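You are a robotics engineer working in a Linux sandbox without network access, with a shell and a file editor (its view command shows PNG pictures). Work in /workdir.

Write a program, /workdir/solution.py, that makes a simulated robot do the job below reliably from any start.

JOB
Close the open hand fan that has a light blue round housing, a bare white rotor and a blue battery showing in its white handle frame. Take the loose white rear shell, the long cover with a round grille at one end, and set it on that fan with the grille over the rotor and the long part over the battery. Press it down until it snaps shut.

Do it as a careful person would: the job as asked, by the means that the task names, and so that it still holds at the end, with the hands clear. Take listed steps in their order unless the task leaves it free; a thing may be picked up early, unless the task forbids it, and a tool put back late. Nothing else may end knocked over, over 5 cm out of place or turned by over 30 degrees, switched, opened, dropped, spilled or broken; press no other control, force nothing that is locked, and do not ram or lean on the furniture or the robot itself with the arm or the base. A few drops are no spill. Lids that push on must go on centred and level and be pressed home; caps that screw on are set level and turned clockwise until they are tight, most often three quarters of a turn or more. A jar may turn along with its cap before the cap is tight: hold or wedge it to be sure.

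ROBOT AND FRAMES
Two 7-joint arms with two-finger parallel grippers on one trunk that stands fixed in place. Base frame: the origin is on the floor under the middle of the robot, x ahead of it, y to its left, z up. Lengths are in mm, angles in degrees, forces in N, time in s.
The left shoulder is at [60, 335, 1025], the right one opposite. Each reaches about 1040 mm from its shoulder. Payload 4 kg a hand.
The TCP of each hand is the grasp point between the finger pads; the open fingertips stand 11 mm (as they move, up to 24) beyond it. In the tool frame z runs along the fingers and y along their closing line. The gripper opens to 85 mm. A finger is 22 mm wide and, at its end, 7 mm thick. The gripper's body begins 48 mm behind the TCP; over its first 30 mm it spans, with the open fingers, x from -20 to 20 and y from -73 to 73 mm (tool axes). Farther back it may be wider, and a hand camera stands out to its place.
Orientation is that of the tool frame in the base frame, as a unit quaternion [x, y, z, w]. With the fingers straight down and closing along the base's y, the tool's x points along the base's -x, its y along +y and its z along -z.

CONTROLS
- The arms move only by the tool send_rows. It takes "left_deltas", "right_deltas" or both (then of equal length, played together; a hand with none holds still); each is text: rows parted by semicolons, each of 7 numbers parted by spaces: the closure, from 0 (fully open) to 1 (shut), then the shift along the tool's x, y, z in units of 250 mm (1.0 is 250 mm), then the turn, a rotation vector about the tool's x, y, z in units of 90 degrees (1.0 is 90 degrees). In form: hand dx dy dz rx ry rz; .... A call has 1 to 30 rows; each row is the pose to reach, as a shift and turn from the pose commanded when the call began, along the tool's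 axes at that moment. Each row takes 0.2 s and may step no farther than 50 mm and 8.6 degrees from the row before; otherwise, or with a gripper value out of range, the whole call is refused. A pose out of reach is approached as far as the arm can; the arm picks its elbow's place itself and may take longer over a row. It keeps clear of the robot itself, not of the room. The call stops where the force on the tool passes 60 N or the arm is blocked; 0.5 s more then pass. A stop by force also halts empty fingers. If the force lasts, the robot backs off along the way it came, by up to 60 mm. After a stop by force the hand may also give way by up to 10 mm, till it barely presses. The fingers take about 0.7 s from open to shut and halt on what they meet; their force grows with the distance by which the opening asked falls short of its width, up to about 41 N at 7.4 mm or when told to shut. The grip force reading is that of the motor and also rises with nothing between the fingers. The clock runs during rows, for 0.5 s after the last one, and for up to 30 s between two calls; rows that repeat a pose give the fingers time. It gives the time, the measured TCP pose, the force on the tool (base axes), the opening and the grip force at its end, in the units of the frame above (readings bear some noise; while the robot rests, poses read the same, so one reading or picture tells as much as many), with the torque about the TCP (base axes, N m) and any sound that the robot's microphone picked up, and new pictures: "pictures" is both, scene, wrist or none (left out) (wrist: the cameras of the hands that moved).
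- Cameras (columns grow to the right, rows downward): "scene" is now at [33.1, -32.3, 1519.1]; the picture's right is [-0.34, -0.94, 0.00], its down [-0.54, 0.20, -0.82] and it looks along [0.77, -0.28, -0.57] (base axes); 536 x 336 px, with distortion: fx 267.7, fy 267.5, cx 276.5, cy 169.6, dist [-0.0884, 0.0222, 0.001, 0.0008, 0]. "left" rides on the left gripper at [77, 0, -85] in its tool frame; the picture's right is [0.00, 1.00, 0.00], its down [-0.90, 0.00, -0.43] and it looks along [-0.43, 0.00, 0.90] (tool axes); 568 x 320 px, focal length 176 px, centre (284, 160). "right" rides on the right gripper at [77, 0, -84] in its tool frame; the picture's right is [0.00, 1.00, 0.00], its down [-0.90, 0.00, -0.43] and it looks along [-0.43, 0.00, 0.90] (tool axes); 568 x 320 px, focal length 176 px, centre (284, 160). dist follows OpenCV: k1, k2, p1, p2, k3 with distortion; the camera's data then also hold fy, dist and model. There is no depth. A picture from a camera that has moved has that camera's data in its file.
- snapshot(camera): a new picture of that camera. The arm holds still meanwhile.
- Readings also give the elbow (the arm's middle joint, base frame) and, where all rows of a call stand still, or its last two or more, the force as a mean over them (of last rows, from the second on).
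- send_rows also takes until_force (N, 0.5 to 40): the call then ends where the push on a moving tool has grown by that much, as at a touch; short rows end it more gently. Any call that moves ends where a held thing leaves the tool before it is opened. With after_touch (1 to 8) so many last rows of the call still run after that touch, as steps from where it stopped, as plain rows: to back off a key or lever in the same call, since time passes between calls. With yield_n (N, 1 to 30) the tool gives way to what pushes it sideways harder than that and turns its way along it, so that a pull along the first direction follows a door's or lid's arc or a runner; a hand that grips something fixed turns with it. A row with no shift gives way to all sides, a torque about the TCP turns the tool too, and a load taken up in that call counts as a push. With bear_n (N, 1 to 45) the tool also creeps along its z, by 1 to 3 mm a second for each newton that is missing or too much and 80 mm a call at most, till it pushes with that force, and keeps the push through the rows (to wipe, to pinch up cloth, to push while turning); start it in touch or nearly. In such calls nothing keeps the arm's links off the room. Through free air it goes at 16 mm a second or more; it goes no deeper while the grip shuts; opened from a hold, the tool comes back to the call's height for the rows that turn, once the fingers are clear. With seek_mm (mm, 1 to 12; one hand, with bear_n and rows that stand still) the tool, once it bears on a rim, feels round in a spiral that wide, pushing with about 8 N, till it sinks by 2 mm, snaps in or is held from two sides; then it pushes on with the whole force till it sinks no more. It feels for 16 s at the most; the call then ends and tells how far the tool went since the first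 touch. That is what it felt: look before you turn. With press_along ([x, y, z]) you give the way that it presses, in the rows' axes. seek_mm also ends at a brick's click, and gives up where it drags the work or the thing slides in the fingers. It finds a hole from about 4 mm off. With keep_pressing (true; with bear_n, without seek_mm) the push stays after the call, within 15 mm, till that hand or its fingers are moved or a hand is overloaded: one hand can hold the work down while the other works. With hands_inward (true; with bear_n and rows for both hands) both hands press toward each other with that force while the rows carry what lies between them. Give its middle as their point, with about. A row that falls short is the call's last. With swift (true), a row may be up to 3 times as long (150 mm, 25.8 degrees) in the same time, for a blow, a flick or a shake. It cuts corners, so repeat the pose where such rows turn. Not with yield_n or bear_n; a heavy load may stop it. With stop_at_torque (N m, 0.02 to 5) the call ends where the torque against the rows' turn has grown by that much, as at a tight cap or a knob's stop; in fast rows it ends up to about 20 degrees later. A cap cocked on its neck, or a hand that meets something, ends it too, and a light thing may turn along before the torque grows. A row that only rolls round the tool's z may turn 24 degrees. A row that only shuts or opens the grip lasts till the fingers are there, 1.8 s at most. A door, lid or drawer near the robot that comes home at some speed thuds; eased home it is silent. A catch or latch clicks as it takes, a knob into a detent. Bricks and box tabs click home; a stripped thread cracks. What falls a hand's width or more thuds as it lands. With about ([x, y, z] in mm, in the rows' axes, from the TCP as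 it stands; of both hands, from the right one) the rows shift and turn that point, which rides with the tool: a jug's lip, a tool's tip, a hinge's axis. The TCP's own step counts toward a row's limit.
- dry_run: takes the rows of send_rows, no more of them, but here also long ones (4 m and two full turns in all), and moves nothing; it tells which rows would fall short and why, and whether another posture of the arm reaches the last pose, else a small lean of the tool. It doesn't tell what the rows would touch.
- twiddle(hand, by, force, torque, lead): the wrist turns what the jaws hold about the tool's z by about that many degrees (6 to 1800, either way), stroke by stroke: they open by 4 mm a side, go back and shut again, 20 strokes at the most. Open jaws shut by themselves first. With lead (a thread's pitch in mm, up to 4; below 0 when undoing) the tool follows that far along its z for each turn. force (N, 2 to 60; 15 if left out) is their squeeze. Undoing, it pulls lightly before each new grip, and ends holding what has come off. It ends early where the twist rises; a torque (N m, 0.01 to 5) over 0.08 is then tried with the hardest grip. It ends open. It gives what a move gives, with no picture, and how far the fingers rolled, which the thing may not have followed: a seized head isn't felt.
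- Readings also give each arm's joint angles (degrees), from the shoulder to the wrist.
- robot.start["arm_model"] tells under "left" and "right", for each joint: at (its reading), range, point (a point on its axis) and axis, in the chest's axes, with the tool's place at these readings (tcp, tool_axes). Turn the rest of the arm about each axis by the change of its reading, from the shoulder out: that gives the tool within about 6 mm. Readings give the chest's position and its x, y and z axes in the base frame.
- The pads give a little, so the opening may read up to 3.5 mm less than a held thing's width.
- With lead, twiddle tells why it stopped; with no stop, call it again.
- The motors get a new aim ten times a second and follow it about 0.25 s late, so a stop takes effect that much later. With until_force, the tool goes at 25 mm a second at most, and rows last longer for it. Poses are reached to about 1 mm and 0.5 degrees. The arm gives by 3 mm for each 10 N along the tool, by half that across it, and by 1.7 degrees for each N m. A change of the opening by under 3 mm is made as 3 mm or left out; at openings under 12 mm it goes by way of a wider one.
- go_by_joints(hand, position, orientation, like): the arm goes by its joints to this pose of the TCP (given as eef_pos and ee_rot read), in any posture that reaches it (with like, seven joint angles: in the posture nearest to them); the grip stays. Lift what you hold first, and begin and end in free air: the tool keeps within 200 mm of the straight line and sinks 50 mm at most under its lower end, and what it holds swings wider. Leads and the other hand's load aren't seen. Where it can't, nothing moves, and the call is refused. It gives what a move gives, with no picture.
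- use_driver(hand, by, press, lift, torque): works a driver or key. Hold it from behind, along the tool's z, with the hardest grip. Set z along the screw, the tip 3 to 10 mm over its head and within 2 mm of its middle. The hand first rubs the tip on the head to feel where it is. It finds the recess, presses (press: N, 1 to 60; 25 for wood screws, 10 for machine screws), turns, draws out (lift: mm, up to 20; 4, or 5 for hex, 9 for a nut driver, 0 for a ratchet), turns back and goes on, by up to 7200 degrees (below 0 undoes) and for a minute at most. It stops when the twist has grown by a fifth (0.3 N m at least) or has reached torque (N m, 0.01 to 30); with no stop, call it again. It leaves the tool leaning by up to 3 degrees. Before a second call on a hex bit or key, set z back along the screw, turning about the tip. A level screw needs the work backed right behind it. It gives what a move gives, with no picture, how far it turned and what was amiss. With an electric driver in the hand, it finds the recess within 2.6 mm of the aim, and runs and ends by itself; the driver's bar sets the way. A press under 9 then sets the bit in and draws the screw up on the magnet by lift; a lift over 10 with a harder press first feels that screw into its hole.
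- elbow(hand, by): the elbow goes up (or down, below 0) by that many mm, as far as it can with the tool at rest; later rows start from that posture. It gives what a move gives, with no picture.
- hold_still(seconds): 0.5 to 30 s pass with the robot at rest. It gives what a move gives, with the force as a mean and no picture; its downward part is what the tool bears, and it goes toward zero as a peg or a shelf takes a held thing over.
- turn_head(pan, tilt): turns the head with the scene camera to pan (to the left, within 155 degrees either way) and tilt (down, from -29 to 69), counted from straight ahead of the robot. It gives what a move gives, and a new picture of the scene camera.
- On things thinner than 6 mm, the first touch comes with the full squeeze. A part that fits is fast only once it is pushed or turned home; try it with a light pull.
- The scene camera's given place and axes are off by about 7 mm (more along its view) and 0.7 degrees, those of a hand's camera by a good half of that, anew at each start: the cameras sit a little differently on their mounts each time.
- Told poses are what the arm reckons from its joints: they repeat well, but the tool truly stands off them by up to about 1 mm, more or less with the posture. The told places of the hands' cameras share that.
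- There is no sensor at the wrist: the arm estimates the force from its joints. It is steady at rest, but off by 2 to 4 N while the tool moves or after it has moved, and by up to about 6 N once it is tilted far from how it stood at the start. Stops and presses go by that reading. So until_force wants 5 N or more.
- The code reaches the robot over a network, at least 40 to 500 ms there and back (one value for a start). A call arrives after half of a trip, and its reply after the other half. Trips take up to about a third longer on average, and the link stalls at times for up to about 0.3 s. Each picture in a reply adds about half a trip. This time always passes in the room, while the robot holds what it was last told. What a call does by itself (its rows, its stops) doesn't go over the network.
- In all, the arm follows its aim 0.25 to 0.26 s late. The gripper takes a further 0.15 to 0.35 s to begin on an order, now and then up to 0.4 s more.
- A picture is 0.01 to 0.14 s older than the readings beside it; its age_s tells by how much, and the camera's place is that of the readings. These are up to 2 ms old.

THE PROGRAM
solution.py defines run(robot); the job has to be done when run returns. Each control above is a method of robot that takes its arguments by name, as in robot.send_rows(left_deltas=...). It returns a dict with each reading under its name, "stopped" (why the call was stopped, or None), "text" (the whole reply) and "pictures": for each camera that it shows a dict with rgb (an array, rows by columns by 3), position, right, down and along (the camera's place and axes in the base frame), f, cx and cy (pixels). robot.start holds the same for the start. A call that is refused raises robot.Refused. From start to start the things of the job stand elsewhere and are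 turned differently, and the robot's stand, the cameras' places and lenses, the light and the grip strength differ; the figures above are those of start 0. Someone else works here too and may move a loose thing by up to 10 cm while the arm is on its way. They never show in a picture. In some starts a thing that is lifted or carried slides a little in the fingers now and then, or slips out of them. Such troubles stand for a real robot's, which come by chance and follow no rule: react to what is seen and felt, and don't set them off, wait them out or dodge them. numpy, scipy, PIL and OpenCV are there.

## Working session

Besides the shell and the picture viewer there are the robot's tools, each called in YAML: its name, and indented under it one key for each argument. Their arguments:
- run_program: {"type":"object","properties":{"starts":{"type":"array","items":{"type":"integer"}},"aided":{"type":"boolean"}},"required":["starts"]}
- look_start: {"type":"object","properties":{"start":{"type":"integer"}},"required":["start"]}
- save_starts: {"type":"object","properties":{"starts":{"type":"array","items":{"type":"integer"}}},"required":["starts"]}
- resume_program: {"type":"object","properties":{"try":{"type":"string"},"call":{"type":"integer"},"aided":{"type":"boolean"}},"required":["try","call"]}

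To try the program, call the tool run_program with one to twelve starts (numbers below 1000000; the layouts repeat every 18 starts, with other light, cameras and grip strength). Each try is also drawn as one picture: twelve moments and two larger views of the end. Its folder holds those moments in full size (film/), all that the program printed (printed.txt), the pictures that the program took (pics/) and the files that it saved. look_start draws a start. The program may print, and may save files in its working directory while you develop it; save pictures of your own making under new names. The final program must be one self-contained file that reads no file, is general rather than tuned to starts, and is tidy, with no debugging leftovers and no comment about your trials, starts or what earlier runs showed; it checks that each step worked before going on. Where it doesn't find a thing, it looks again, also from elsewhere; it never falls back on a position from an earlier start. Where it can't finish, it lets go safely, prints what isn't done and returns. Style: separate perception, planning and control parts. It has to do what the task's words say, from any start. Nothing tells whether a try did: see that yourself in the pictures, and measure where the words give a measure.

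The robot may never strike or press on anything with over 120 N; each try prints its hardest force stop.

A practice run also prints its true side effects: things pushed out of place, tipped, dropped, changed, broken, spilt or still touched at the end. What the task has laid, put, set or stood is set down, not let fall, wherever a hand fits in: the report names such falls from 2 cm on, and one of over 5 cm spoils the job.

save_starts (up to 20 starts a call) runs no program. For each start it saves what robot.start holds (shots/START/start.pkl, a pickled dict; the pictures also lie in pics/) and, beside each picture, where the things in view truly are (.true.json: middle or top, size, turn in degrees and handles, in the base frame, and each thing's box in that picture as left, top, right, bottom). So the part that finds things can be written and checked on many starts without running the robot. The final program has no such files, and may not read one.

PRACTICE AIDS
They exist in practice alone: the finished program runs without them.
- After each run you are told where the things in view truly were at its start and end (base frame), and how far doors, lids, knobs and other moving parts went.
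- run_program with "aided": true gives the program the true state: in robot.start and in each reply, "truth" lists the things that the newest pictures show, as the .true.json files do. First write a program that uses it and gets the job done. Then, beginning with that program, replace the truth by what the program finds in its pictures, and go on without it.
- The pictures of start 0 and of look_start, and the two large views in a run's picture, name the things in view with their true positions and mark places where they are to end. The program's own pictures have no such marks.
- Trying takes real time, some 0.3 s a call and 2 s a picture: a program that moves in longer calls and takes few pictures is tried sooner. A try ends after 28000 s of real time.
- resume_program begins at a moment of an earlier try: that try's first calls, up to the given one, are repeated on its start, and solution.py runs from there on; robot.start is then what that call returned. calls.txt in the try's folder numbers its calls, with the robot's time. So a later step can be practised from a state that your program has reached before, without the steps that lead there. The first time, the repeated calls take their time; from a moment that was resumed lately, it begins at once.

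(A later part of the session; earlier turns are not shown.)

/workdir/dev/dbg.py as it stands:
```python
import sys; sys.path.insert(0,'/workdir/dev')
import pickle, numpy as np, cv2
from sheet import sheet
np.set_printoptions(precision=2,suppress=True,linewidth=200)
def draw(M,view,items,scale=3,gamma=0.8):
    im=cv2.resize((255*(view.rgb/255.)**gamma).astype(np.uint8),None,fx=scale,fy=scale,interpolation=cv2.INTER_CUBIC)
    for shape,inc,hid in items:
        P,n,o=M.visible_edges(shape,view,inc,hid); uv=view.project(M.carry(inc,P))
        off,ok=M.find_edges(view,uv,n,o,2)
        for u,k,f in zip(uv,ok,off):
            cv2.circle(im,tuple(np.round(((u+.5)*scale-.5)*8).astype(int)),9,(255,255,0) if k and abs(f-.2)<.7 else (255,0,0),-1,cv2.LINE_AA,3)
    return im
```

```bash
cd /workdir; cat dev/p1.py dev/p2.py
```

```text
"""Closes the open hand fan: sets the loose rear shell on it and presses it until it snaps shut.

Lengths are in mm, angles in degrees, forces in N; poses are 4x4 matrices in the base frame.
The frame of the fan or the shell has its origin on the axis of the round head, level with the
seam between the two; x runs from tail to head and z points to the grille. When the fan is shut,
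the two frames coincide.
"""
import itertools
from dataclasses import dataclass, field

import cv2
import numpy as np
from scipy.ndimage import gaussian_filter, map_coordinates
from scipy.spatial.transform import Rotation


# ======================================================================== geometry

def frame(shift=(0, 0, 0), turn=None):
    pose = np.eye(4)
    pose[:3, 3] = shift
    if turn is not None:
        pose[:3, :3] = turn.as_matrix()
    return pose


def shifted(x=0.0, y=0.0, z=0.0):
    return frame((x, y, z))


def turned(axis, degrees):
    return frame(turn=Rotation.from_euler(axis, degrees, degrees=True))


def from_twist(twist):
    return frame(twist[:3], Rotation.from_rotvec(twist[3:6], degrees=True))


def to_twist(pose):
    return np.r_[pose[:3, 3], Rotation.from_matrix(pose[:3, :3]).as_rotvec(degrees=True)]


def inverse(pose):
    return np.linalg.inv(pose)


def carry(pose, points):
    """The points (n x 3) moved by a pose, or by each of a stack of poses."""
    return np.asarray(points, float) @ np.swapaxes(pose[..., :3, :3], -1, -2) + pose[..., None, :3, 3]


def heading(pose):
    return np.degrees(np.arctan2(pose[1, 0], pose[0, 0]))


def distance(pose, other):
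    return np.linalg.norm(pose[..., :3, 3] - other[..., :3, 3], axis=-1)


def lattice(xs, ys, zs):
    return np.stack(np.meshgrid(xs, ys, zs, indexing='ij'), axis=-1).reshape(-1, 3).astype(float)


def line(start, end, count=20):
    return np.linspace(start, end, count)


def arc(radius, z, first=0.0, last=360.0, count=64):
    angles = np.radians(np.linspace(first, last, count, endpoint=False))
    return np.c_[radius * np.cos(angles), radius * np.sin(angles), np.full(count, z)]


def bar(first_x, last_x, half_profile):
    return np.array([(x, side * y, z) for x in (first_x, last_x)
                     for y, z in half_profile for side in (1, -1)], float)


def cylinder(radius, bottom, top):
    return np.vstack([arc(radius, bottom), arc(radius, top)])


# ======================================================================== models of parts and hand

@dataclass
class Shape:
    """What a thing looks like. Solids and screens are convex and given by their corners."""
    solids: list = field(default_factory=list)   # bodies whose outlines are matched
    screens: list = field(default_factory=list)  # bodies that only hide edges
    creases: list = field(default_factory=list)  # further edges, seen bright on their right
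    marks: list = field(default_factory=list)    # (colour, points); the first one leads the search
    height: float = 0.0                          # of the origin, lying on the bench
    tilt: float = 0.0                            # head up, lying on the bench

    def resting(self, x, y, bench, yaw):
        return shifted(x, y, bench + self.height) @ turned('z', yaw) @ turned('y', -self.tilt)

    def settled(self, pose):
        """The pose with the tilt that the shape has when it lies on the bench."""
        return self.resting(*pose[:2, 3], pose[2, 3] - self.height, heading(pose))


def surroundings(head_z, handle_z):
    return np.vstack([arc(39, head_z, -130, 150, 14),
                      lattice(np.linspace(-125, -50, 6), (-25, 25), [handle_z])])


SHELL = Shape(
    solids=[np.vstack([cylinder(30.0, 32.9, 33.6), cylinder(29.3, 0.0, 1.0)]),
            bar(-124.3, -20, [(17, 0), (17, 7), (14.9, 9.5), (12.8, 12)]),
            bar(-130.2, -120, [(10.4, 0), (10.4, 12.3)])],
    screens=[bar(-3, 3, [(31.5, -15), (31.5, 14)])],
    marks=[('pale', np.vstack([arc(8, 33, count=4), arc(27, 33, count=14)])),
           ('pale', lattice(np.linspace(-122, -40, 7), (-12, 0, 12), [11])),
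           ('bare', surroundings(22, 6))],
    height=13.6, tilt=6.25)
SHELL_IN_HAND = Shape(
    solids=SHELL.solids, screens=SHELL.screens,
    creases=[arc(30.0, 33.6, 365, 0), arc(29.5, 12, 158, 204, 12)])
FAN = Shape(
    solids=[cylinder(29.35, -25.5, 0.0), cylinder(27.0, 0.0, 3.6),
            bar(-130.2, -20, [(17, 0), (17, -8.8), (11.5, -12.8)])],
    screens=[cylinder(21.0, 4, 17.4), bar(-127, -52, [(9, 0), (4, 9)])],
    marks=[('azure', lattice(np.linspace(-113, -58, 7), (-4, 4), [2])),
           ('pale', np.vstack([arc(5, 15, count=4), arc(14, 12, count=8)])),
           ('pale', arc(26, 2, count=14)),
           ('bare', surroundings(-8, -4))],
    height=28.9, tilt=7.3)
COVERED = Shape(
    solids=[solid + (0, 0, 2.5) for solid in SHELL.solids] + FAN.solids,
    height=FAN.height, tilt=FAN.tilt)


def pad_shape(opening):
    """The edges of the open finger pads, in the tool's frame."""
    edges = []
    for side in (1, -1):
        y = side * opening / 2
        for edge in (line((-11, y, -20), (-11, y, 7)), line((-8, y, 11), (8, y, 11), 12),
                     line((11, y + side * 1.3, 8), (11, y + side * 1.3, -22))):
            edges.append(edge[::-side])
    return Shape(creases=edges)


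def finger_solids(opening):
    inner = opening / 2
    profile = ((inner, 24), (inner + 8, 24), (inner, -30), (inner + 25, -30))
    return [np.array([(x, side * y, z) for x in (-11.5, 11.5) for y, z in profile]) for side in (1, -1)]


# ======================================================================== perception

def ramp(values, low, high):
    return np.clip((values - low) / (high - low), 0, 1)


class View:
    """A hand camera's picture, with the tool's pose and the opening when it was taken."""

    def __init__(self, camera, picture, tool, opening):
        self.camera, self.tool, self.opening = camera, tool, opening
        self.rgb = picture['rgb'].astype(np.float32)
        red, green, blue = np.moveaxis(self.rgb, 2, 0)
        self.luma = gaussian_filter(0.299 * red + 0.587 * green + 0.114 * blue, 0.5)
        self.greenness = gaussian_filter((green - 0.65 * red - 0.35 * blue) / (green + 15), 1.0)
        azure = gaussian_filter(ramp(blue - red, 75, 125), 0.7)
        redness = red / (green + 25)
        self.colours = {'azure': azure,
                        'pale': gaussian_filter(ramp(redness, 0.55, 0.72) * ramp(redness, 1.15, 1.0), 0.7),
                        'bare': ramp(self.greenness, 0.10, 0.20) * (1 - azure)}
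        self.focal = picture['f']
        self.centre = np.array([picture['cx'], picture['cy']]) - 0.5
        self.size = np.array(self.luma.shape[::-1])

    @property
    def to_camera(self):
        return self.camera.tool_in_camera @ inverse(self.tool)

    def project(self, points):
        return points[..., :2] / np.maximum(points[..., 2:], 1.0) * self.focal + self.centre

    def shows(self, pixels, border=3):
        return np.all((pixels > border) & (pixels < self.size - 1 - border), axis=-1)

    def sample(self, image, pixels):
        return map_coordinates(image, [pixels[..., 1], pixels[..., 0]], order=1, mode='nearest')

    def colour_at(self, colour, points):
        """How much of the colour is seen at these points of the base frame, from 0 to 1."""
        pixels = self.project(carry(self.to_camera, points))
        return self.sample(self.colours[colour], pixels) * self.shows(pixels, 0)

    def sight(self, in_front=()):
        """What a fit needs: the view, its transform and the regions that fingers and solids hide."""
        solids = [carry(self.tool, finger) for finger in finger_solids(self.opening)] + list(in_front)
        regions = [self.project(carry(self.to_camera, solid)) for solid in solids]
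        return self, self.to_camera, [pixels[hull_order(pixels)] for pixels in regions]


class Camera:
    """A hand camera. It finds its own place on the hand from the open finger pads."""

    def __init__(self, picture, tool, opening):
        axes = np.column_stack([picture['right'], picture['down'], picture['along']])
        self.told = inverse(frame(picture['position'], Rotation.from_matrix(axes))) @ tool
        self.tool_in_camera = self.told
        self.pad_views = []
        self.view(picture, tool, opening)

    def view(self, picture, tool, opening):
        view = View(self, picture, tool, opening)
        if opening > 84 and len(self.pad_views) < 4:
            self.pad_views.append(view)
            self.calibrate()
        return view

    def calibrate(self):
        first = self.pad_views[0]
        pads = pad_shape(first.opening)
        points, normals, _ = visible_edges(pads, first, self.told)
        shifts = lattice(*[np.arange(-13.5, 14, 1.5)] * 3)
        pixels = first.project(carry(self.told, points)[None] + shifts[:, None])
        shade = np.log(gaussian_filter(np.mean([view.luma for view in self.pad_views], axis=0), 0.8) + 20)
        contrast = first.sample(shade, pixels - 1.2 * normals) - first.sample(shade, pixels + 1.2 * normals)
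        guess = frame(shifts[np.clip(contrast, 0, 0.35).mean(axis=1).argmax()]) @ self.told
        self.tool_in_camera = fit_shape(pads, guess, [(view, np.eye(4), ()) for view in self.pad_views],
                                        (6, 6, 6, 0.15, 0.15, 0.15), (3, 2, 2), prior=self.told).pose


def hull_order(pixels):
    return cv2.convexHull(pixels.astype(np.float32), returnPoints=False)[:, 0]


def within(hull, pixels, margin):
    sides = np.roll(hull, -1, axis=0) - hull
    normals = np.c_[sides[:, 1], -sides[:, 0]]
    normals /= np.linalg.norm(normals, axis=1)[:, None] + 1e-9
    return (pixels @ normals.T - np.sum(hull * normals, axis=1)).max(axis=1) < margin


def visible_edges(shape, view, in_camera, hidden=()):
    """Points on the shape's edges, their normals in the picture and which are on its outline."""
    def project(points):
        return view.project(carry(in_camera, points))

    rims = [solid[hull_order(project(solid))] for solid in shape.solids]
    screens = [project(screen)[hull_order(project(screen))] for screen in shape.screens]
    chains = [(np.vstack([rim, rim[:1]]), screens + [project(other) for other in rims if other is not rim], hidden)
              for rim in rims] + [(crease, (), ()) for crease in shape.creases]
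    points, normals, on_outline = [], [], []
    for index, (chain, own_parts, other_things) in enumerate(chains):
        steps = np.diff(project(chain), axis=0)
        lengths = np.linalg.norm(steps, axis=1) + 1e-9
        along = np.r_[0, np.cumsum(lengths)]
        at = np.linspace(0, along[-1], int(np.clip(along[-1] / 2.5, 4, 400)) + 2)[1:-1]
        piece = np.searchsorted(along, at) - 1
        share = ((at - along[piece]) / lengths[piece])[:, None]
        found = chain[piece] * (1 - share) + chain[piece + 1] * share
        pixels = project(found)
        keep = view.shows(pixels) & (carry(in_camera, found)[:, 2] > 20)
        for hulls, margin in ((own_parts, 0.5), (other_things, 2.5)):
            for hull in hulls:
                keep &= ~within(hull, pixels, margin)
        points.append(found[keep])
        normals.append((steps[piece, ::-1] * (1, -1) / lengths[piece, None])[keep])
        on_outline.append(np.full(keep.sum(), index < len(rims)))
    return np.vstack(points), np.vstack(normals), np.concatenate(on_outline)


def find_edges(view, pixels, normals, on_outline, reach):
    """Offsets along the normals to the nearest edges, and which were found.

    An edge is a step from bright to dark; on an outline, the bench has to lie beyond it. A wide
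    search for an outline goes by colour alone, which is coarser but blind to the part's inner lines.
    """
    steps = np.arange(-reach - 1, reach + 1.01, 0.25)
    rays = pixels[:, None] + steps[None, :, None] * normals[:, None]
    across = normals[:, None, ::-1] * (0.7, -0.7)
    profile = sum(view.sample(view.luma, rays + k * across) for k in (-1, 0, 1)) / 3
    if reach > 3:
        profile[on_outline] = -300 * view.sample(view.greenness, rays[on_outline])
    drop, steps, rays = profile[:, :-4] - profile[:, 4:], steps[2:-2], rays[:, 2:-2]
    inner = view.sample(view.greenness, rays - 2.0 * normals[:, None])
    outer = view.sample(view.greenness, rays + 3.0 * normals[:, None])
    trust = np.where(on_outline[:, None], ramp(outer - inner, 0, 0.1), 1.0)
    score = drop * trust * np.exp(-0.5 * (steps / reach) ** 2)
    rows, last = np.arange(len(pixels)), len(steps) - 3
    best = np.clip(score.argmax(axis=1), 2, last)
    for _ in range(3):
        climb = np.argmax([drop[rows, best + k] for k in (-1, 0, 1)], axis=0) - 1
        best = np.clip(best + climb, 2, last)
    before, peak, after = (drop[rows, best + k] for k in (-2, 0, 2))
    bend = np.minimum(before - 2 * peak + after, -1e-6)
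    offsets = steps[best] + np.clip(0.25 * (before - after) / bend, -0.5, 0.5)
    return offsets, (score.max(axis=1) > 6) & (np.abs(offsets) < reach)


@dataclass
class Fit:
    pose: np.ndarray
    support: float  # the share of the expected edges that is seen, in the view that shows least


def fit_shape(shape, guess, sights, spread, reaches=(8, 4, 2, 2), prior=None):
    """Moves the pose until the shape's edges lie on those of the pictures.

    Spread is the pose's uncertainty about the prior, as a twist; reaches are the search widths in
    pixels, round by round. A seventh unknown takes up the bloom of bright edges.
    """
    prior = guess if prior is None else prior
    state = np.r_[to_twist(inverse(prior) @ guess), 0.2]
    mean = np.r_[np.zeros(6), 0.2]
    stiffness = np.diag(1.0 / np.r_[spread, 0.15] ** 2)
    for reach in reaches:
        pose = prior @ from_twist(state)
        nudged = [prior @ from_twist(state + 0.01 * unit) for unit in np.eye(7)[:6]]
        slopes, misses, found = [], [], []
        for view, to_camera, hidden in sights:
            points, normals, on_outline = visible_edges(shape, view, to_camera @ pose, hidden)
            pixels = view.project(carry(to_camera @ pose, points))
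            moves = [np.sum((view.project(carry(to_camera @ other, points)) - pixels) * normals,
                            axis=1) / 0.01 for other in nudged]
            offsets, seen = find_edges(view, pixels, normals, on_outline, reach)
            slopes.append(np.column_stack(moves + [np.ones(len(points))]))
            misses.append(offsets - state[6])
            found.append(seen)
        breaks = np.cumsum([len(part) for part in found])[:-1]
        slopes, misses, found = np.vstack(slopes), np.concatenate(misses), np.concatenate(found)
        step = np.zeros(7)
        for softness in np.geomspace(reach / 2, reach / 7, 12):
            weights = found / (1 + ((slopes @ step - misses) / softness) ** 2) / 0.6 ** 2
            normal = slopes.T @ (slopes * weights[:, None]) + stiffness
            step = np.linalg.solve(normal, slopes.T @ (weights * misses) + stiffness @ (mean - state))
        state += step
    matched = found & (np.abs(slopes @ step - misses) < 1.2)
    support = min(part.sum() / max(len(part), 30) for part in np.split(matched, breaks))
    return Fit(prior @ from_twist(state), support)


def likeness(shape, poses, views):
    """How well the colours in the views suit the shape at each of the poses, from 0 to 1."""
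    scores = [np.mean([view.colour_at(colour, carry(poses, points)) for view in views], axis=(0, -1))
              for colour, points in shape.marks]
    return np.prod(scores, axis=0) ** (1 / len(scores))


def polish(shape, pose, views, free_height):
    """The most alike pose nearby, by ever finer shifts on the bench and turns about the middle."""
    moves = np.array(list(itertools.product((0, -1, 1), (0, -1, 1), (0, -1, 1) if free_height else (0,),
                                            (0,), (0,), (0, -0.7, 0.7))))
    for size in (5, 5, 3, 3, 1.5, 1.5, 0.8):
        middle = frame(carry(pose, [(-50, 0, 0)])[0])
        poses = np.array([middle @ from_twist(size * move) @ inverse(middle) @ pose for move in moves])
        pose = poses[likeness(shape, poses, views).argmax()]
    return pose


def search(shape, views, levels):
    """Poses at which the shape seems to lie on one of these levels, the most alike first."""
    colour, points = shape.marks[0]
    anchor = carry(shape.resting(0, 0, 0, 0), points).mean(axis=0)
    places = lattice(np.arange(400, 1100, 8), np.arange(-700, 700, 8), np.asarray(levels) + anchor[2])
    places = places[np.mean([view.colour_at(colour, places) for view in views], axis=0) > 0.6]
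    turns = np.array([turned('z', yaw) @ frame(-anchor) @ shape.resting(0, 0, 0, 0) for yaw in range(0, 360, 10)])
    poses = np.tile(turns, (len(places), 1, 1))
    poses[:, :3, 3] += np.repeat(places, len(turns), axis=0)
    scores = likeness(shape, poses, views)
    found = []
    while len(found) < 4 and np.any(scores > 0.5):
        best = poses[scores.argmax()]
        scores[distance(poses, best) < 60] = 0
        found.append(polish(shape, best, views, len(levels) > 1))
    return sorted(found, key=lambda pose: -likeness(shape, pose, views))


def find(shape, views, levels):
    """The poses of the things in the views that match the shape in both colour and outline."""
    sights = [view.sight() for view in views]
    fits = [fit_shape(shape, pose, sights, (5, 5, 5, 1, 1, 4), (3, 2, 2)) for pose in search(shape, views, levels)]
    return [fit.pose for fit in fits if fit.support > 0.5 and likeness(shape, fit.pose, views) > 0.78]


def follow_up(shape, pose, sights, spread):
    """The best fit near the pose where the shape was last seen."""
    about_middle = [shifted(-30) @ turned('z', turn) @ shifted(30) for turn in (0, -4, 4)]
    fits = [fit_shape(shape, pose @ turn, sights, spread, prior=pose) for turn in about_middle]
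    return max(fits, key=lambda fit: fit.support)


def fit_in_hand(view, held):
    """The held shell, which may have swung about the line between the pads since it was last seen."""
    fits = [fit_shape(SHELL_IN_HAND, view.tool @ turned('y', swing) @ held, [view.sight()], (2, 2, 2, 2, 2, 2))
            for swing in (0, -8, 8, -16, 16)]
    return max(fits, key=lambda fit: fit.support + 0.05 * (fit is fits[0]))


@dataclass
class Scene:
    fan: np.ndarray
    shell: np.ndarray
    views: list
```

```bash
cd /workdir; cat dev/p3.py; cat dev/tail.py; cat dev/tr.sh; cat dev/build.sh; cat dev/ov.py; ls; ls runs 2>/dev/null | tail
```

```text
# ======================================================================== planning

DOWN = frame(turn=Rotation.from_quat([0, 1, 0, 0]))
SHOULDERS = {'left': (60, 335, 1025), 'right': (60, -335, 1025)}
WRIST_BEHIND_TCP = 310
EASY_STRETCH = 690     # from shoulder to wrist
STRIP_TIP = (29.6, -13.2)  # y and z of the tips of the shell's two latch strips
HAND_CORNERS = np.vstack([lattice((57, 77, 97), (-20, 0, 20), (-105, -85, -65)),
                          lattice((-12, 12), (-56, 56), (-10, 11)),
                          lattice((-20, 20), (-78, 78), (-78, -48))])
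LOOKOUTS = [(670, 0, 140), (730, 70, 150), (600, -70, 150), (670, 230, 150), (670, -230, 150)]


def lookout_poses(x, y, half_gap):
    """Poses from which the two hand cameras look down on the bench side by side."""
    return {side: shifted(x, y + sign * half_gap, 1020) @ turned('y', -12) @ DOWN
            for side, sign in (('left', 1), ('right', -1))}


def parking_pose(side):
    return shifted(500, 400 if side == 'left' else -400, 1050) @ DOWN


def tool_at(x, z, lean, tips, azimuth=0.0):
    """The tool in a part's frame, with the fingertips, so far beyond the TCP, at (x, 0, z)."""
    return shifted(x, 0, z) @ turned('z', azimuth) @ turned('y', -lean) @ DOWN @ shifted(z=-tips)


PINCH = tool_at(-90, -6, 20, 23.2)
NUDGE = tool_at(-50, 23, 20, 24)


@dataclass
class Grip:
    """A grip round the shell's head, turned to one side so that the pads miss the latch strips."""
    side: str
    sign: int
    lean: float

    @property
    def tool(self):
        return tool_at(0, 8, self.lean, 19.3, 27 * self.sign)


def stretch(side, tool):
    return np.linalg.norm(carry(tool, [(0, 0, -WRIST_BEHIND_TCP)])[0] - SHOULDERS[side])


def crowding(tool, views):
    """The share of the hand's corners at which no view looks through to the bare bench."""
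    corners = carry(tool, HAND_CORNERS)
    return np.mean(np.max([view.colour_at('bare', corners) for view in views], axis=0) < 0.5)


def grip_cost(grip, scene):
    tools = [scene.shell @ grip.tool, scene.fan @ grip.tool]
    longest = max(stretch(grip.side, tool) for tool in tools + [scene.fan @ shifted(15) @ NUDGE])
    crowded = sum(crowding(tool, scene.views) for tool in tools)
    return max(longest - EASY_STRETCH, 0) / 10 + longest / 200 + 8 * crowded + abs(grip.lean - 30) / 8


def choose_grip(scene):
    """The hand and grip that reach both parts most easily and with most room."""
    grips = [Grip(*choice) for choice in itertools.product(SHOULDERS, (1, -1), (15, 30, 36, 42))]
    return min(grips, key=lambda grip: grip_cost(grip, scene))


def entry_path(sign):
    """Poses of the shell in the fan's frame that lead its two latch strips into their slots.

    The slots leave hardly any play. So the shell, rolled a little, lowers one strip outside the
    fan's rim and leans it on the rim; this brings the other strip just outside the opposite rim,
    where it drops in as the shell rolls level.
    """
    keys = [(2, 5, 4), (2, -2, 4), (2, -2, 4), (-1.2, -2, 4), (-1.2, -2, 4),
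            (-1.8, -2.3, -0.5), (-1.8, -4.5, 0), (0, -5.5, 0), (0, -5.5, 0)]
    counts = (4, 1, 5, 1, 8, 3, 3, 1)
    steps = keys[:1] + [step for first, last, count in zip(keys, keys[1:], counts)
                        for step in np.linspace(first, last, count + 1)[1:]]
    tip_y, tip_z = STRIP_TIP
    return [shifted(0, sign * (tip_y + out), up) @ turned('x', -sign * roll) @ shifted(0, -sign * tip_y, -tip_z)
            for out, up, roll in steps]


# ======================================================================== control

ATTEMPTS = 3
OPEN = 85.0
HOLDING_WIDTH = 52.0
UP = np.array([0.0, 0.0, 1.0])


class Setback(Exception):
    """A step did not work out; the job has to be taken up again from a fresh look."""


class Hand:
    """One arm with its gripper and its camera."""

    def __init__(self, robot, side):
        self.robot, self.side = robot, side
        self.reply = robot.start
        self.width = OPEN
        self.snapped = False
        self.camera = Camera(robot.start['pictures'][side], self.pose, self.opening)

    @property
    def pose(self):
        return frame(self.reply[f'{self.side}_eef_pos'], Rotation.from_quat(self.reply[f'{self.side}_ee_rot']))

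    @property
    def opening(self):
        return self.reply[f'{self.side}_opening']

    @property
    def lift_force(self):
        return self.reply[f'{self.side}_contact_force'][2]

    @property
    def holds_shell(self):
        return self.width == HOLDING_WIDTH and self.opening > HOLDING_WIDTH + 1

    def send(self, twists, **options):
        """Plays rows given as twists from the commanded pose; tells whether they ran to their end."""
        rows = '; '.join(' '.join(f'{value:.6f}' for value in (1 - self.width / OPEN, *twist[:3] / 250, *twist[3:] / 90))
                         for twist in twists)
        self.reply = self.robot.send_rows(**{f'{self.side}_deltas': rows}, **options)
        self.snapped |= 'snap' in (self.reply.get('heard') or '')
        return not self.reply['stopped']

    def glide(self, twist, step, **options):
        count = int(np.ceil(max(np.linalg.norm(twist[:3]) / step, np.linalg.norm(twist[3:]) / 6, 1)))
        if count < 30:
            return self.send([twist * min(k / count, 1) for k in range(1, count + 2)], **options)
        half = from_twist(twist / 2)
        return (self.glide(twist / 2, step, **options)
                and self.glide(to_twist(inverse(half) @ from_twist(twist)), step, **options))

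    def reach(self, goal, step=30.0, **options):
        """Goes to a pose in a straight line; tells whether nothing stopped it."""
        return self.glide(to_twist(inverse(self.pose) @ goal), step, **options)

    def move(self, goal, step=30.0, **options):
        """Goes to a pose that has to be reached."""
        if not self.reach(goal, step, **options) or distance(self.pose, goal) > 5:
            raise Setback(f'the {self.side} hand did not get where it had to go')

    def shift(self, offset, step=12.0, **options):
        """Shifts the commanded pose by an offset in the base frame."""
        return self.glide(np.r_[self.pose[:3, :3].T @ offset, 0, 0, 0], step, **options)

    def play(self, poses, **options):
        return self.send([to_twist(inverse(self.pose) @ pose) for pose in poses], **options)

    def set_width(self, width):
        self.width = width
        self.send([np.zeros(6)] * 3)

    def bear_down(self, force):
        self.send([np.zeros(6)] * 8, bear_n=force, press_along=list(self.pose[:3, :3].T @ -UP))

    def look(self):
        picture = self.robot.snapshot(camera=self.side)['pictures'][self.side]
        return self.camera.view(picture, self.pose, self.opening)


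class Job:
    """The steps of the job, and what is known between them."""

    def __init__(self, robot):
        self.hands = {side: Hand(robot, side) for side in SHOULDERS}
        self.hand = None   # the hand at work
        self.bench = None  # the height of the bench top
        self.fan = None    # where the fan was last seen
        self.home = None   # where the shell was last seen lying on the bench
        self.held = None   # the shell in the tool's frame

    def attempt(self):
        scene = self.survey()
        grip = choose_grip(scene)
        self.hand = self.hands[grip.side]
        for side, hand in self.hands.items():
            if side != grip.side:
                hand.reach(parking_pose(side), 45)
        self.fan = self.measure('fan', FAN, scene.fan, grip).pose
        self.bench = self.fan[2, 3] - FAN.height
        self.pick(scene.shell, grip)
        self.set_on_fan(grip)
        self.square_up()
        self.press()

    def look_from(self, poses):
        """A view of each hand from its pose; the hand that makes room for the other goes first."""
        leftward = sum(poses[side][1, 3] - hand.pose[1, 3] for side, hand in self.hands.items()) > 0
        for side in ('left', 'right') if leftward else ('right', 'left'):
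            self.hands[side].reach(poses[side], 45)
        return [hand.look() for hand in self.hands.values()]

    def survey(self):
        """Finds the fan and the shell with both hand cameras, from further places if need be."""
        fan = shell = None
        for lookout in LOOKOUTS:
            views = self.look_from(lookout_poses(*lookout))
            for fan in find(FAN, views, np.arange(600, 950, 8))[:1]:
                self.bench = fan[2, 3] - FAN.height
            if fan is not None:
                shell = min(find(SHELL, views, [self.bench]), key=lambda pose: distance(pose, fan), default=None)
            if shell is not None:
                return Scene(fan, shell, views)
        raise Setback('the fan was not found' if fan is None else 'the shell was not found')

    def measure(self, name, shape, pose, grip):
        """Measures a part from two places on the way down to it, and stays just above it."""
        self.hand.move(shifted(z=65) @ pose @ grip.tool @ shifted(z=-55), 40)
        views = [self.hand.look()]
        self.hand.move(shifted(z=45) @ pose @ grip.tool)
        views.append(self.hand.look())
        fit = follow_up(shape, shape.settled(pose), [view.sight() for view in views], (8, 8, 8, .3, .3, 5))
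        return self.confirm(name, fit)

    @staticmethod
    def confirm(name, fit):
        if fit.support < 0.5:
            raise Setback(f'the {name} is not where it was expected')
        return fit

    def pick(self, shell, grip):
        hand = self.hand
        hand.shift(60 * UP, 30)
        shell = self.measure('shell', SHELL, shell, grip).pose
        hand.move(shell @ grip.tool, 8, until_force=8)
        fit = fit_shape(SHELL_IN_HAND, shell, [hand.look().sight()], (1, 1, .4, .2, .2, .5), (4, 2, 2))
        self.home = self.confirm('shell', fit).pose
        self.held = inverse(hand.pose) @ self.home
        hand.set_width(HOLDING_WIDTH)
        self.check_hold()
        hand.shift(15 * UP, 8)
        self.check_hold()

    def check_hold(self):
        if not self.hand.holds_shell:
            raise Setback('the shell is not in the hand')

    def carry_to(self, shell, step, **options):
        self.hand.move(shell @ inverse(self.held), step, **options)
        self.check_hold()

    def hover(self):
        """Holds the shell over the fan and measures both anew."""
        views = []
        for height in (42, 30):
            self.carry_to(self.fan @ shifted(z=height), 20)
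            views.append(self.hand.look())
            fit = fit_in_hand(views[-1], self.held)
            self.held = inverse(views[-1].tool) @ self.confirm('shell', fit).pose
        sights = [view.sight([carry(view.tool @ self.held, solid) for solid in SHELL.solids]) for view in views]
        self.fan = self.confirm('fan', follow_up(FAN, self.fan, sights, (3, 3, .2, .1, .1, 3))).pose

    def set_on_fan(self, grip):
        hand = self.hand
        hand.shift((self.fan[2, 3] + 42 - (hand.pose @ self.held)[2, 3]) * UP)
        for _ in range(4):
            self.hover()
            path = [self.fan @ pose for pose in entry_path(grip.sign)]
            self.carry_to(path[0], 6)
            free_force = hand.lift_force
            hand.play([pose @ inverse(self.held) for pose in path[1:]])
            self.check_hold()
            gap = (inverse(path[-1]) @ hand.pose @ self.held)[2, 3]
            if gap + 0.5 * (hand.lift_force - free_force) < 1.8:
                hand.shift(self.fan[:3, :3] @ (-2.5, 0, -4.5), 1)
                hand.set_width(75)
                hand.shift(45 * UP, 10)
                return
            hand.shift(20 * self.fan[:3, 2], 5)
        raise Setback('the latch strips did not go into their slots')

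    def square_up(self):
        """Lines the two handles up by pinching both at once, so that the shell's tail drops in."""
        hand = self.hand
        views = [hand.look()]
        hand.width = 60
        hand.move(self.fan @ shifted(z=66) @ PINCH)
        views.append(hand.look())
        fit = follow_up(COVERED, self.fan, [view.sight() for view in views], (3, 3, 1, .5, 2, 3))
        pose = self.confirm('covered fan', fit).pose
        self.fan = FAN.resting(*pose[:2, 3], self.bench, heading(pose))
        hand.move(self.fan @ PINCH, 8, until_force=8)
        hand.set_width(30)
        pinched = hand.opening
        hand.set_width(55)
        hand.shift(45 * UP, 10)
        if not 32 < pinched < 37:
            raise Setback('the shell does not lie in line with the fan')

    def press(self):
        """Nudges the shell forward until its head drops over the fan's lip, then presses it shut."""
        hand = self.hand
        hand.width = 0
        hand.move(shifted(z=15) @ self.fan @ NUDGE, 12)
        hand.move(self.fan @ NUDGE, 5, until_force=8)
        hand.shift(15 * self.fan[:3, 0], 0.8, until_force=8)
        hand.shift(-4 * self.fan[:3, 0], 2)
        if not hand.shift(-16 * UP, 2, until_force=5):
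            for force in (12, 17, 20, 23, 27, 32, 38):
                hand.bear_down(force)
                if hand.snapped:
                    return
        raise Setback('the shell did not snap shut')

    def withdraw(self):
        """Sets the shell down if it is still held, and lifts the hand clear."""
        hand = self.hand
        if hand is None:
            return
        if hand.holds_shell:
            now = hand.pose @ self.held
            over_fan = self.fan[2, 3] + 42
            if distance(now, self.home) > 30:
                hand.shift(max(over_fan - now[2, 3], 0) * UP)
                hand.reach(shifted(z=over_fan - self.home[2, 3]) @ self.home @ inverse(self.held), 20)
            hand.reach(shifted(z=-2) @ self.home @ inverse(self.held), 5, until_force=5)
        if hand.width >= HOLDING_WIDTH:
            hand.set_width(OPEN)
        hand.shift(max(self.bench + 200 - hand.pose[2, 3], 0) * UP, 20)
        hand.set_width(OPEN)
        self.hand = None


def run(robot):
    job = Job(robot)
    for _ in range(ATTEMPTS):
        try:
            job.attempt()
            print('The shell has snapped shut on the fan.')
            return
        except (Setback, robot.Refused) as setback:
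            print(f'Setback: {setback}.')
        finally:
            job.withdraw()
    print('Not done: the fan is not closed.')


# ---- development only
import pickle, sys
np.set_printoptions(precision=1, suppress=True, linewidth=200)
_log, _fits, _job = [], [], []
def _where():
    f = sys._getframe(2); names = []
    while f:
        if 'self' in f.f_locals and isinstance(f.f_locals['self'], Job): names.append(f.f_code.co_name)
        f = f.f_back
    return '.'.join(reversed([n for n in names if n not in ('attempt', 'confirm', 'carry_to')]))
def _p(p): return np.r_[p[:3, 3], Rotation.from_matrix(p[:3, :3]).as_euler('ZYX', degrees=True)]
def _truth(r):
    t = {x['name']: x for x in r.get('truth') or []}
    return ' '.join(f"{n[-5:]}{[int(c) for c in t[n]['centre']]}{t[n]['yaw'] + 90:.0f}/{t[n]['tilt']}" for n in ('handle frame', 'rear shell') if n in t)
def _resume(robot, name, side):
    import glob
    log, pics = pickle.load(open(glob.glob(f'/workdir/runs/{name}*/log.pkl')[0], 'rb'))
    robot.start['pictures'] = pics
    job = Job(robot); job.hand = job.hands[side]; job.bench = 760
    for s, h in job.hands.items():
        e = [e for e in log if e['side'] == s][-1]
        h.camera.tool_in_camera = e['cal']; h.camera.pad_views = [None] * 4
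    return job, log
def _observe(job):
    h = job.hands['left' if job.hand.side == 'right' else 'right']; s = 1 if h.side == 'left' else -1
    if s > 0: p, t = carry(job.fan, [(-130, 170, 45), (-45, 0, 5)])
    else: p, t = carry(job.fan, [(-190, -120, 75), (-45, 0, 5)])
    d = t - p; az = np.degrees(np.arctan2(d[1], d[0])); lean = np.degrees(np.arctan2(np.hypot(d[0], d[1]), -d[2])) - 25.5 + 22
    P = frame(p) @ turned('z', az) @ turned('y', -lean) @ DOWN @ shifted(-77, 0, 85)
    h.reach(shifted(z=80) @ P); h.reach(P, 15); return h
_look = Hand.look
def _look2(self):
    r = self.robot.snapshot(camera=self.side); pic = r['pictures'][self.side]
    v = self.camera.view(pic, self.pose, self.opening); j = _job[0]
    _log.append(dict(tag=_where(), side=self.side, pic=pic, tool=self.pose, opening=self.opening, cal=self.camera.tool_in_camera, fan=j.fan, held=j.held, truth=r.get('truth'), t=r.get('t')))
    return v
Hand.look = _look2
_send = Hand.send
def _send2(self, twists, **o):
    ok = _send(self, twists, **o); j = _job[0]
    rel = to_twist(inverse(j.fan) @ self.pose @ j.held) if j.held is not None and self.width == HOLDING_WIDTH else self.pose[:3, 3]
    print('  ', round(self.reply['t'], 1), _where(), self.side[0], rel, 'F', np.array(self.reply[f'{self.side}_contact_force']), 'o', self.opening, self.reply[f'{self.side}_grip_force'], (self.reply['stopped'] or '')[:60], self.reply.get('heard') or '', _truth(self.reply))
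    return ok
Hand.send = _send2
_confirm = Job.confirm
def _confirm2(name, fit):
    j = _job[0]; ref = None
    if name != 'shell' and j.fan is not None: ref = j.fan
    if name == 'shell' and j.hand.width == HOLDING_WIDTH: ref = j.hand.pose @ j.held
    print('FIT', _where(), name, _p(fit.pose), round(fit.support, 2), '' if ref is None else to_twist(inverse(ref) @ fit.pose))
    _log[-1].setdefault('fits', []).append((name, fit.pose, fit.support))
    return _confirm(name, fit)
Job.confirm = staticmethod(_confirm2)
_choose = choose_grip
def choose_grip(scene):
    g = _choose(scene); print('SCENE', _p(scene.fan), _p(scene.shell), g, round(grip_cost(g, scene), 2)); return g
_init = Job.__init__
def _init2(self, robot):
    _job.append(self); _init(self, robot)
Job.__init__ = _init2
_run = run
def run(robot):
    import io, contextlib
    buf = io.StringIO()
    try:
        with contextlib.redirect_stdout(buf): _run(robot)
    finally:
        open('trace.txt', 'w').write(buf.getvalue())
        pickle.dump((_log, robot.start['pictures']), open('log.pkl', 'wb'))
        print('\n'.join(l for l in buf.getvalue().splitlines() if not l.startswith(('  ', 'FIT', 'SCENE'))))
# usage: tr.sh RUNPREFIX [from-pattern]
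for d in /workdir/runs/$1*; do echo "== $d"; sed -n "/${2:-SCENE}/,\$p" $d/trace.txt | sed -E 's/stopped in row .* hand\): //; s/the force on the tool change[d ]*/touch/; s/set_on_fan/set/; s/ +/ /g; s/, /,/g' | cut -c1-170; done
cd /workdir/dev; cat p1.py p2.py p3.py > main.py; cat main.py tail.py > ../solution.py; python3 -c "import ast;ast.parse(open('../solution.py').read())"
from dbg import *
import main as M
from main import *
import glob
class Cam: pass
def load(run):
    d=sorted(glob.glob(f'/workdir/runs/{run}*'))[0]
    log,pics=pickle.load(open(d+'/log.pkl','rb'))
    for e in log:
        c=Cam(); c.tool_in_camera=e['cal']; e['view']=View(c,e['pic'],e['tool'],e['opening'])
    return log
def picture(e,scale=2):
    v=e['view']; items=[]
    for name,pose,sup in e.get('fits',[]):
        shape={'fan':FAN,'shell':SHELL,'covered fan':COVERED}[name]
        if name=='shell' and 'measure' not in e['tag']: shape=SHELL_IN_HAND
        front=[carry(v.tool@e['held'],s) for s in SHELL.solids] if name=='fan' and 'hover' in e['tag'] else []
        items.append((shape,v.to_camera@pose,v.sight(front)[2]))
    return draw(M,v,items,scale)
if __name__=='__main__':
    log=load(sys.argv[1]); idx=[int(a) for a in sys.argv[2:]]
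    if not idx:
        for i,e in enumerate(log): print(i,e['tag'],e['side'],[(n,round(s,2)) for n,p,s in e.get('fits',[])])
    else: sheet([picture(log[i]) for i in idx],'a.png',2 if len(idx)>1 else 1,1.0,[f"{i} {log[i]['tag']}" for i in idx])
dev
pics
runs
shots
solution.py
start0
019_start2
019_start3
020_start3
021_start3
022_start2
022_start3
023_start2
024_start3
025_start2
025_start3
```

```bash
cd /workdir; sed -i 's/hand.shift(15 \* self.fan\[:3, 0\], 0.8, until_force=8)/hand.shift(14 * self.fan[:3, 0], 0.8, until_force=8)/' dev/p3.py; sh dev/build.sh; grep -n "0.8, until" solution.py
```

```text
704:        hand.shift(14 * self.fan[:3, 0], 0.8, until_force=8)
```

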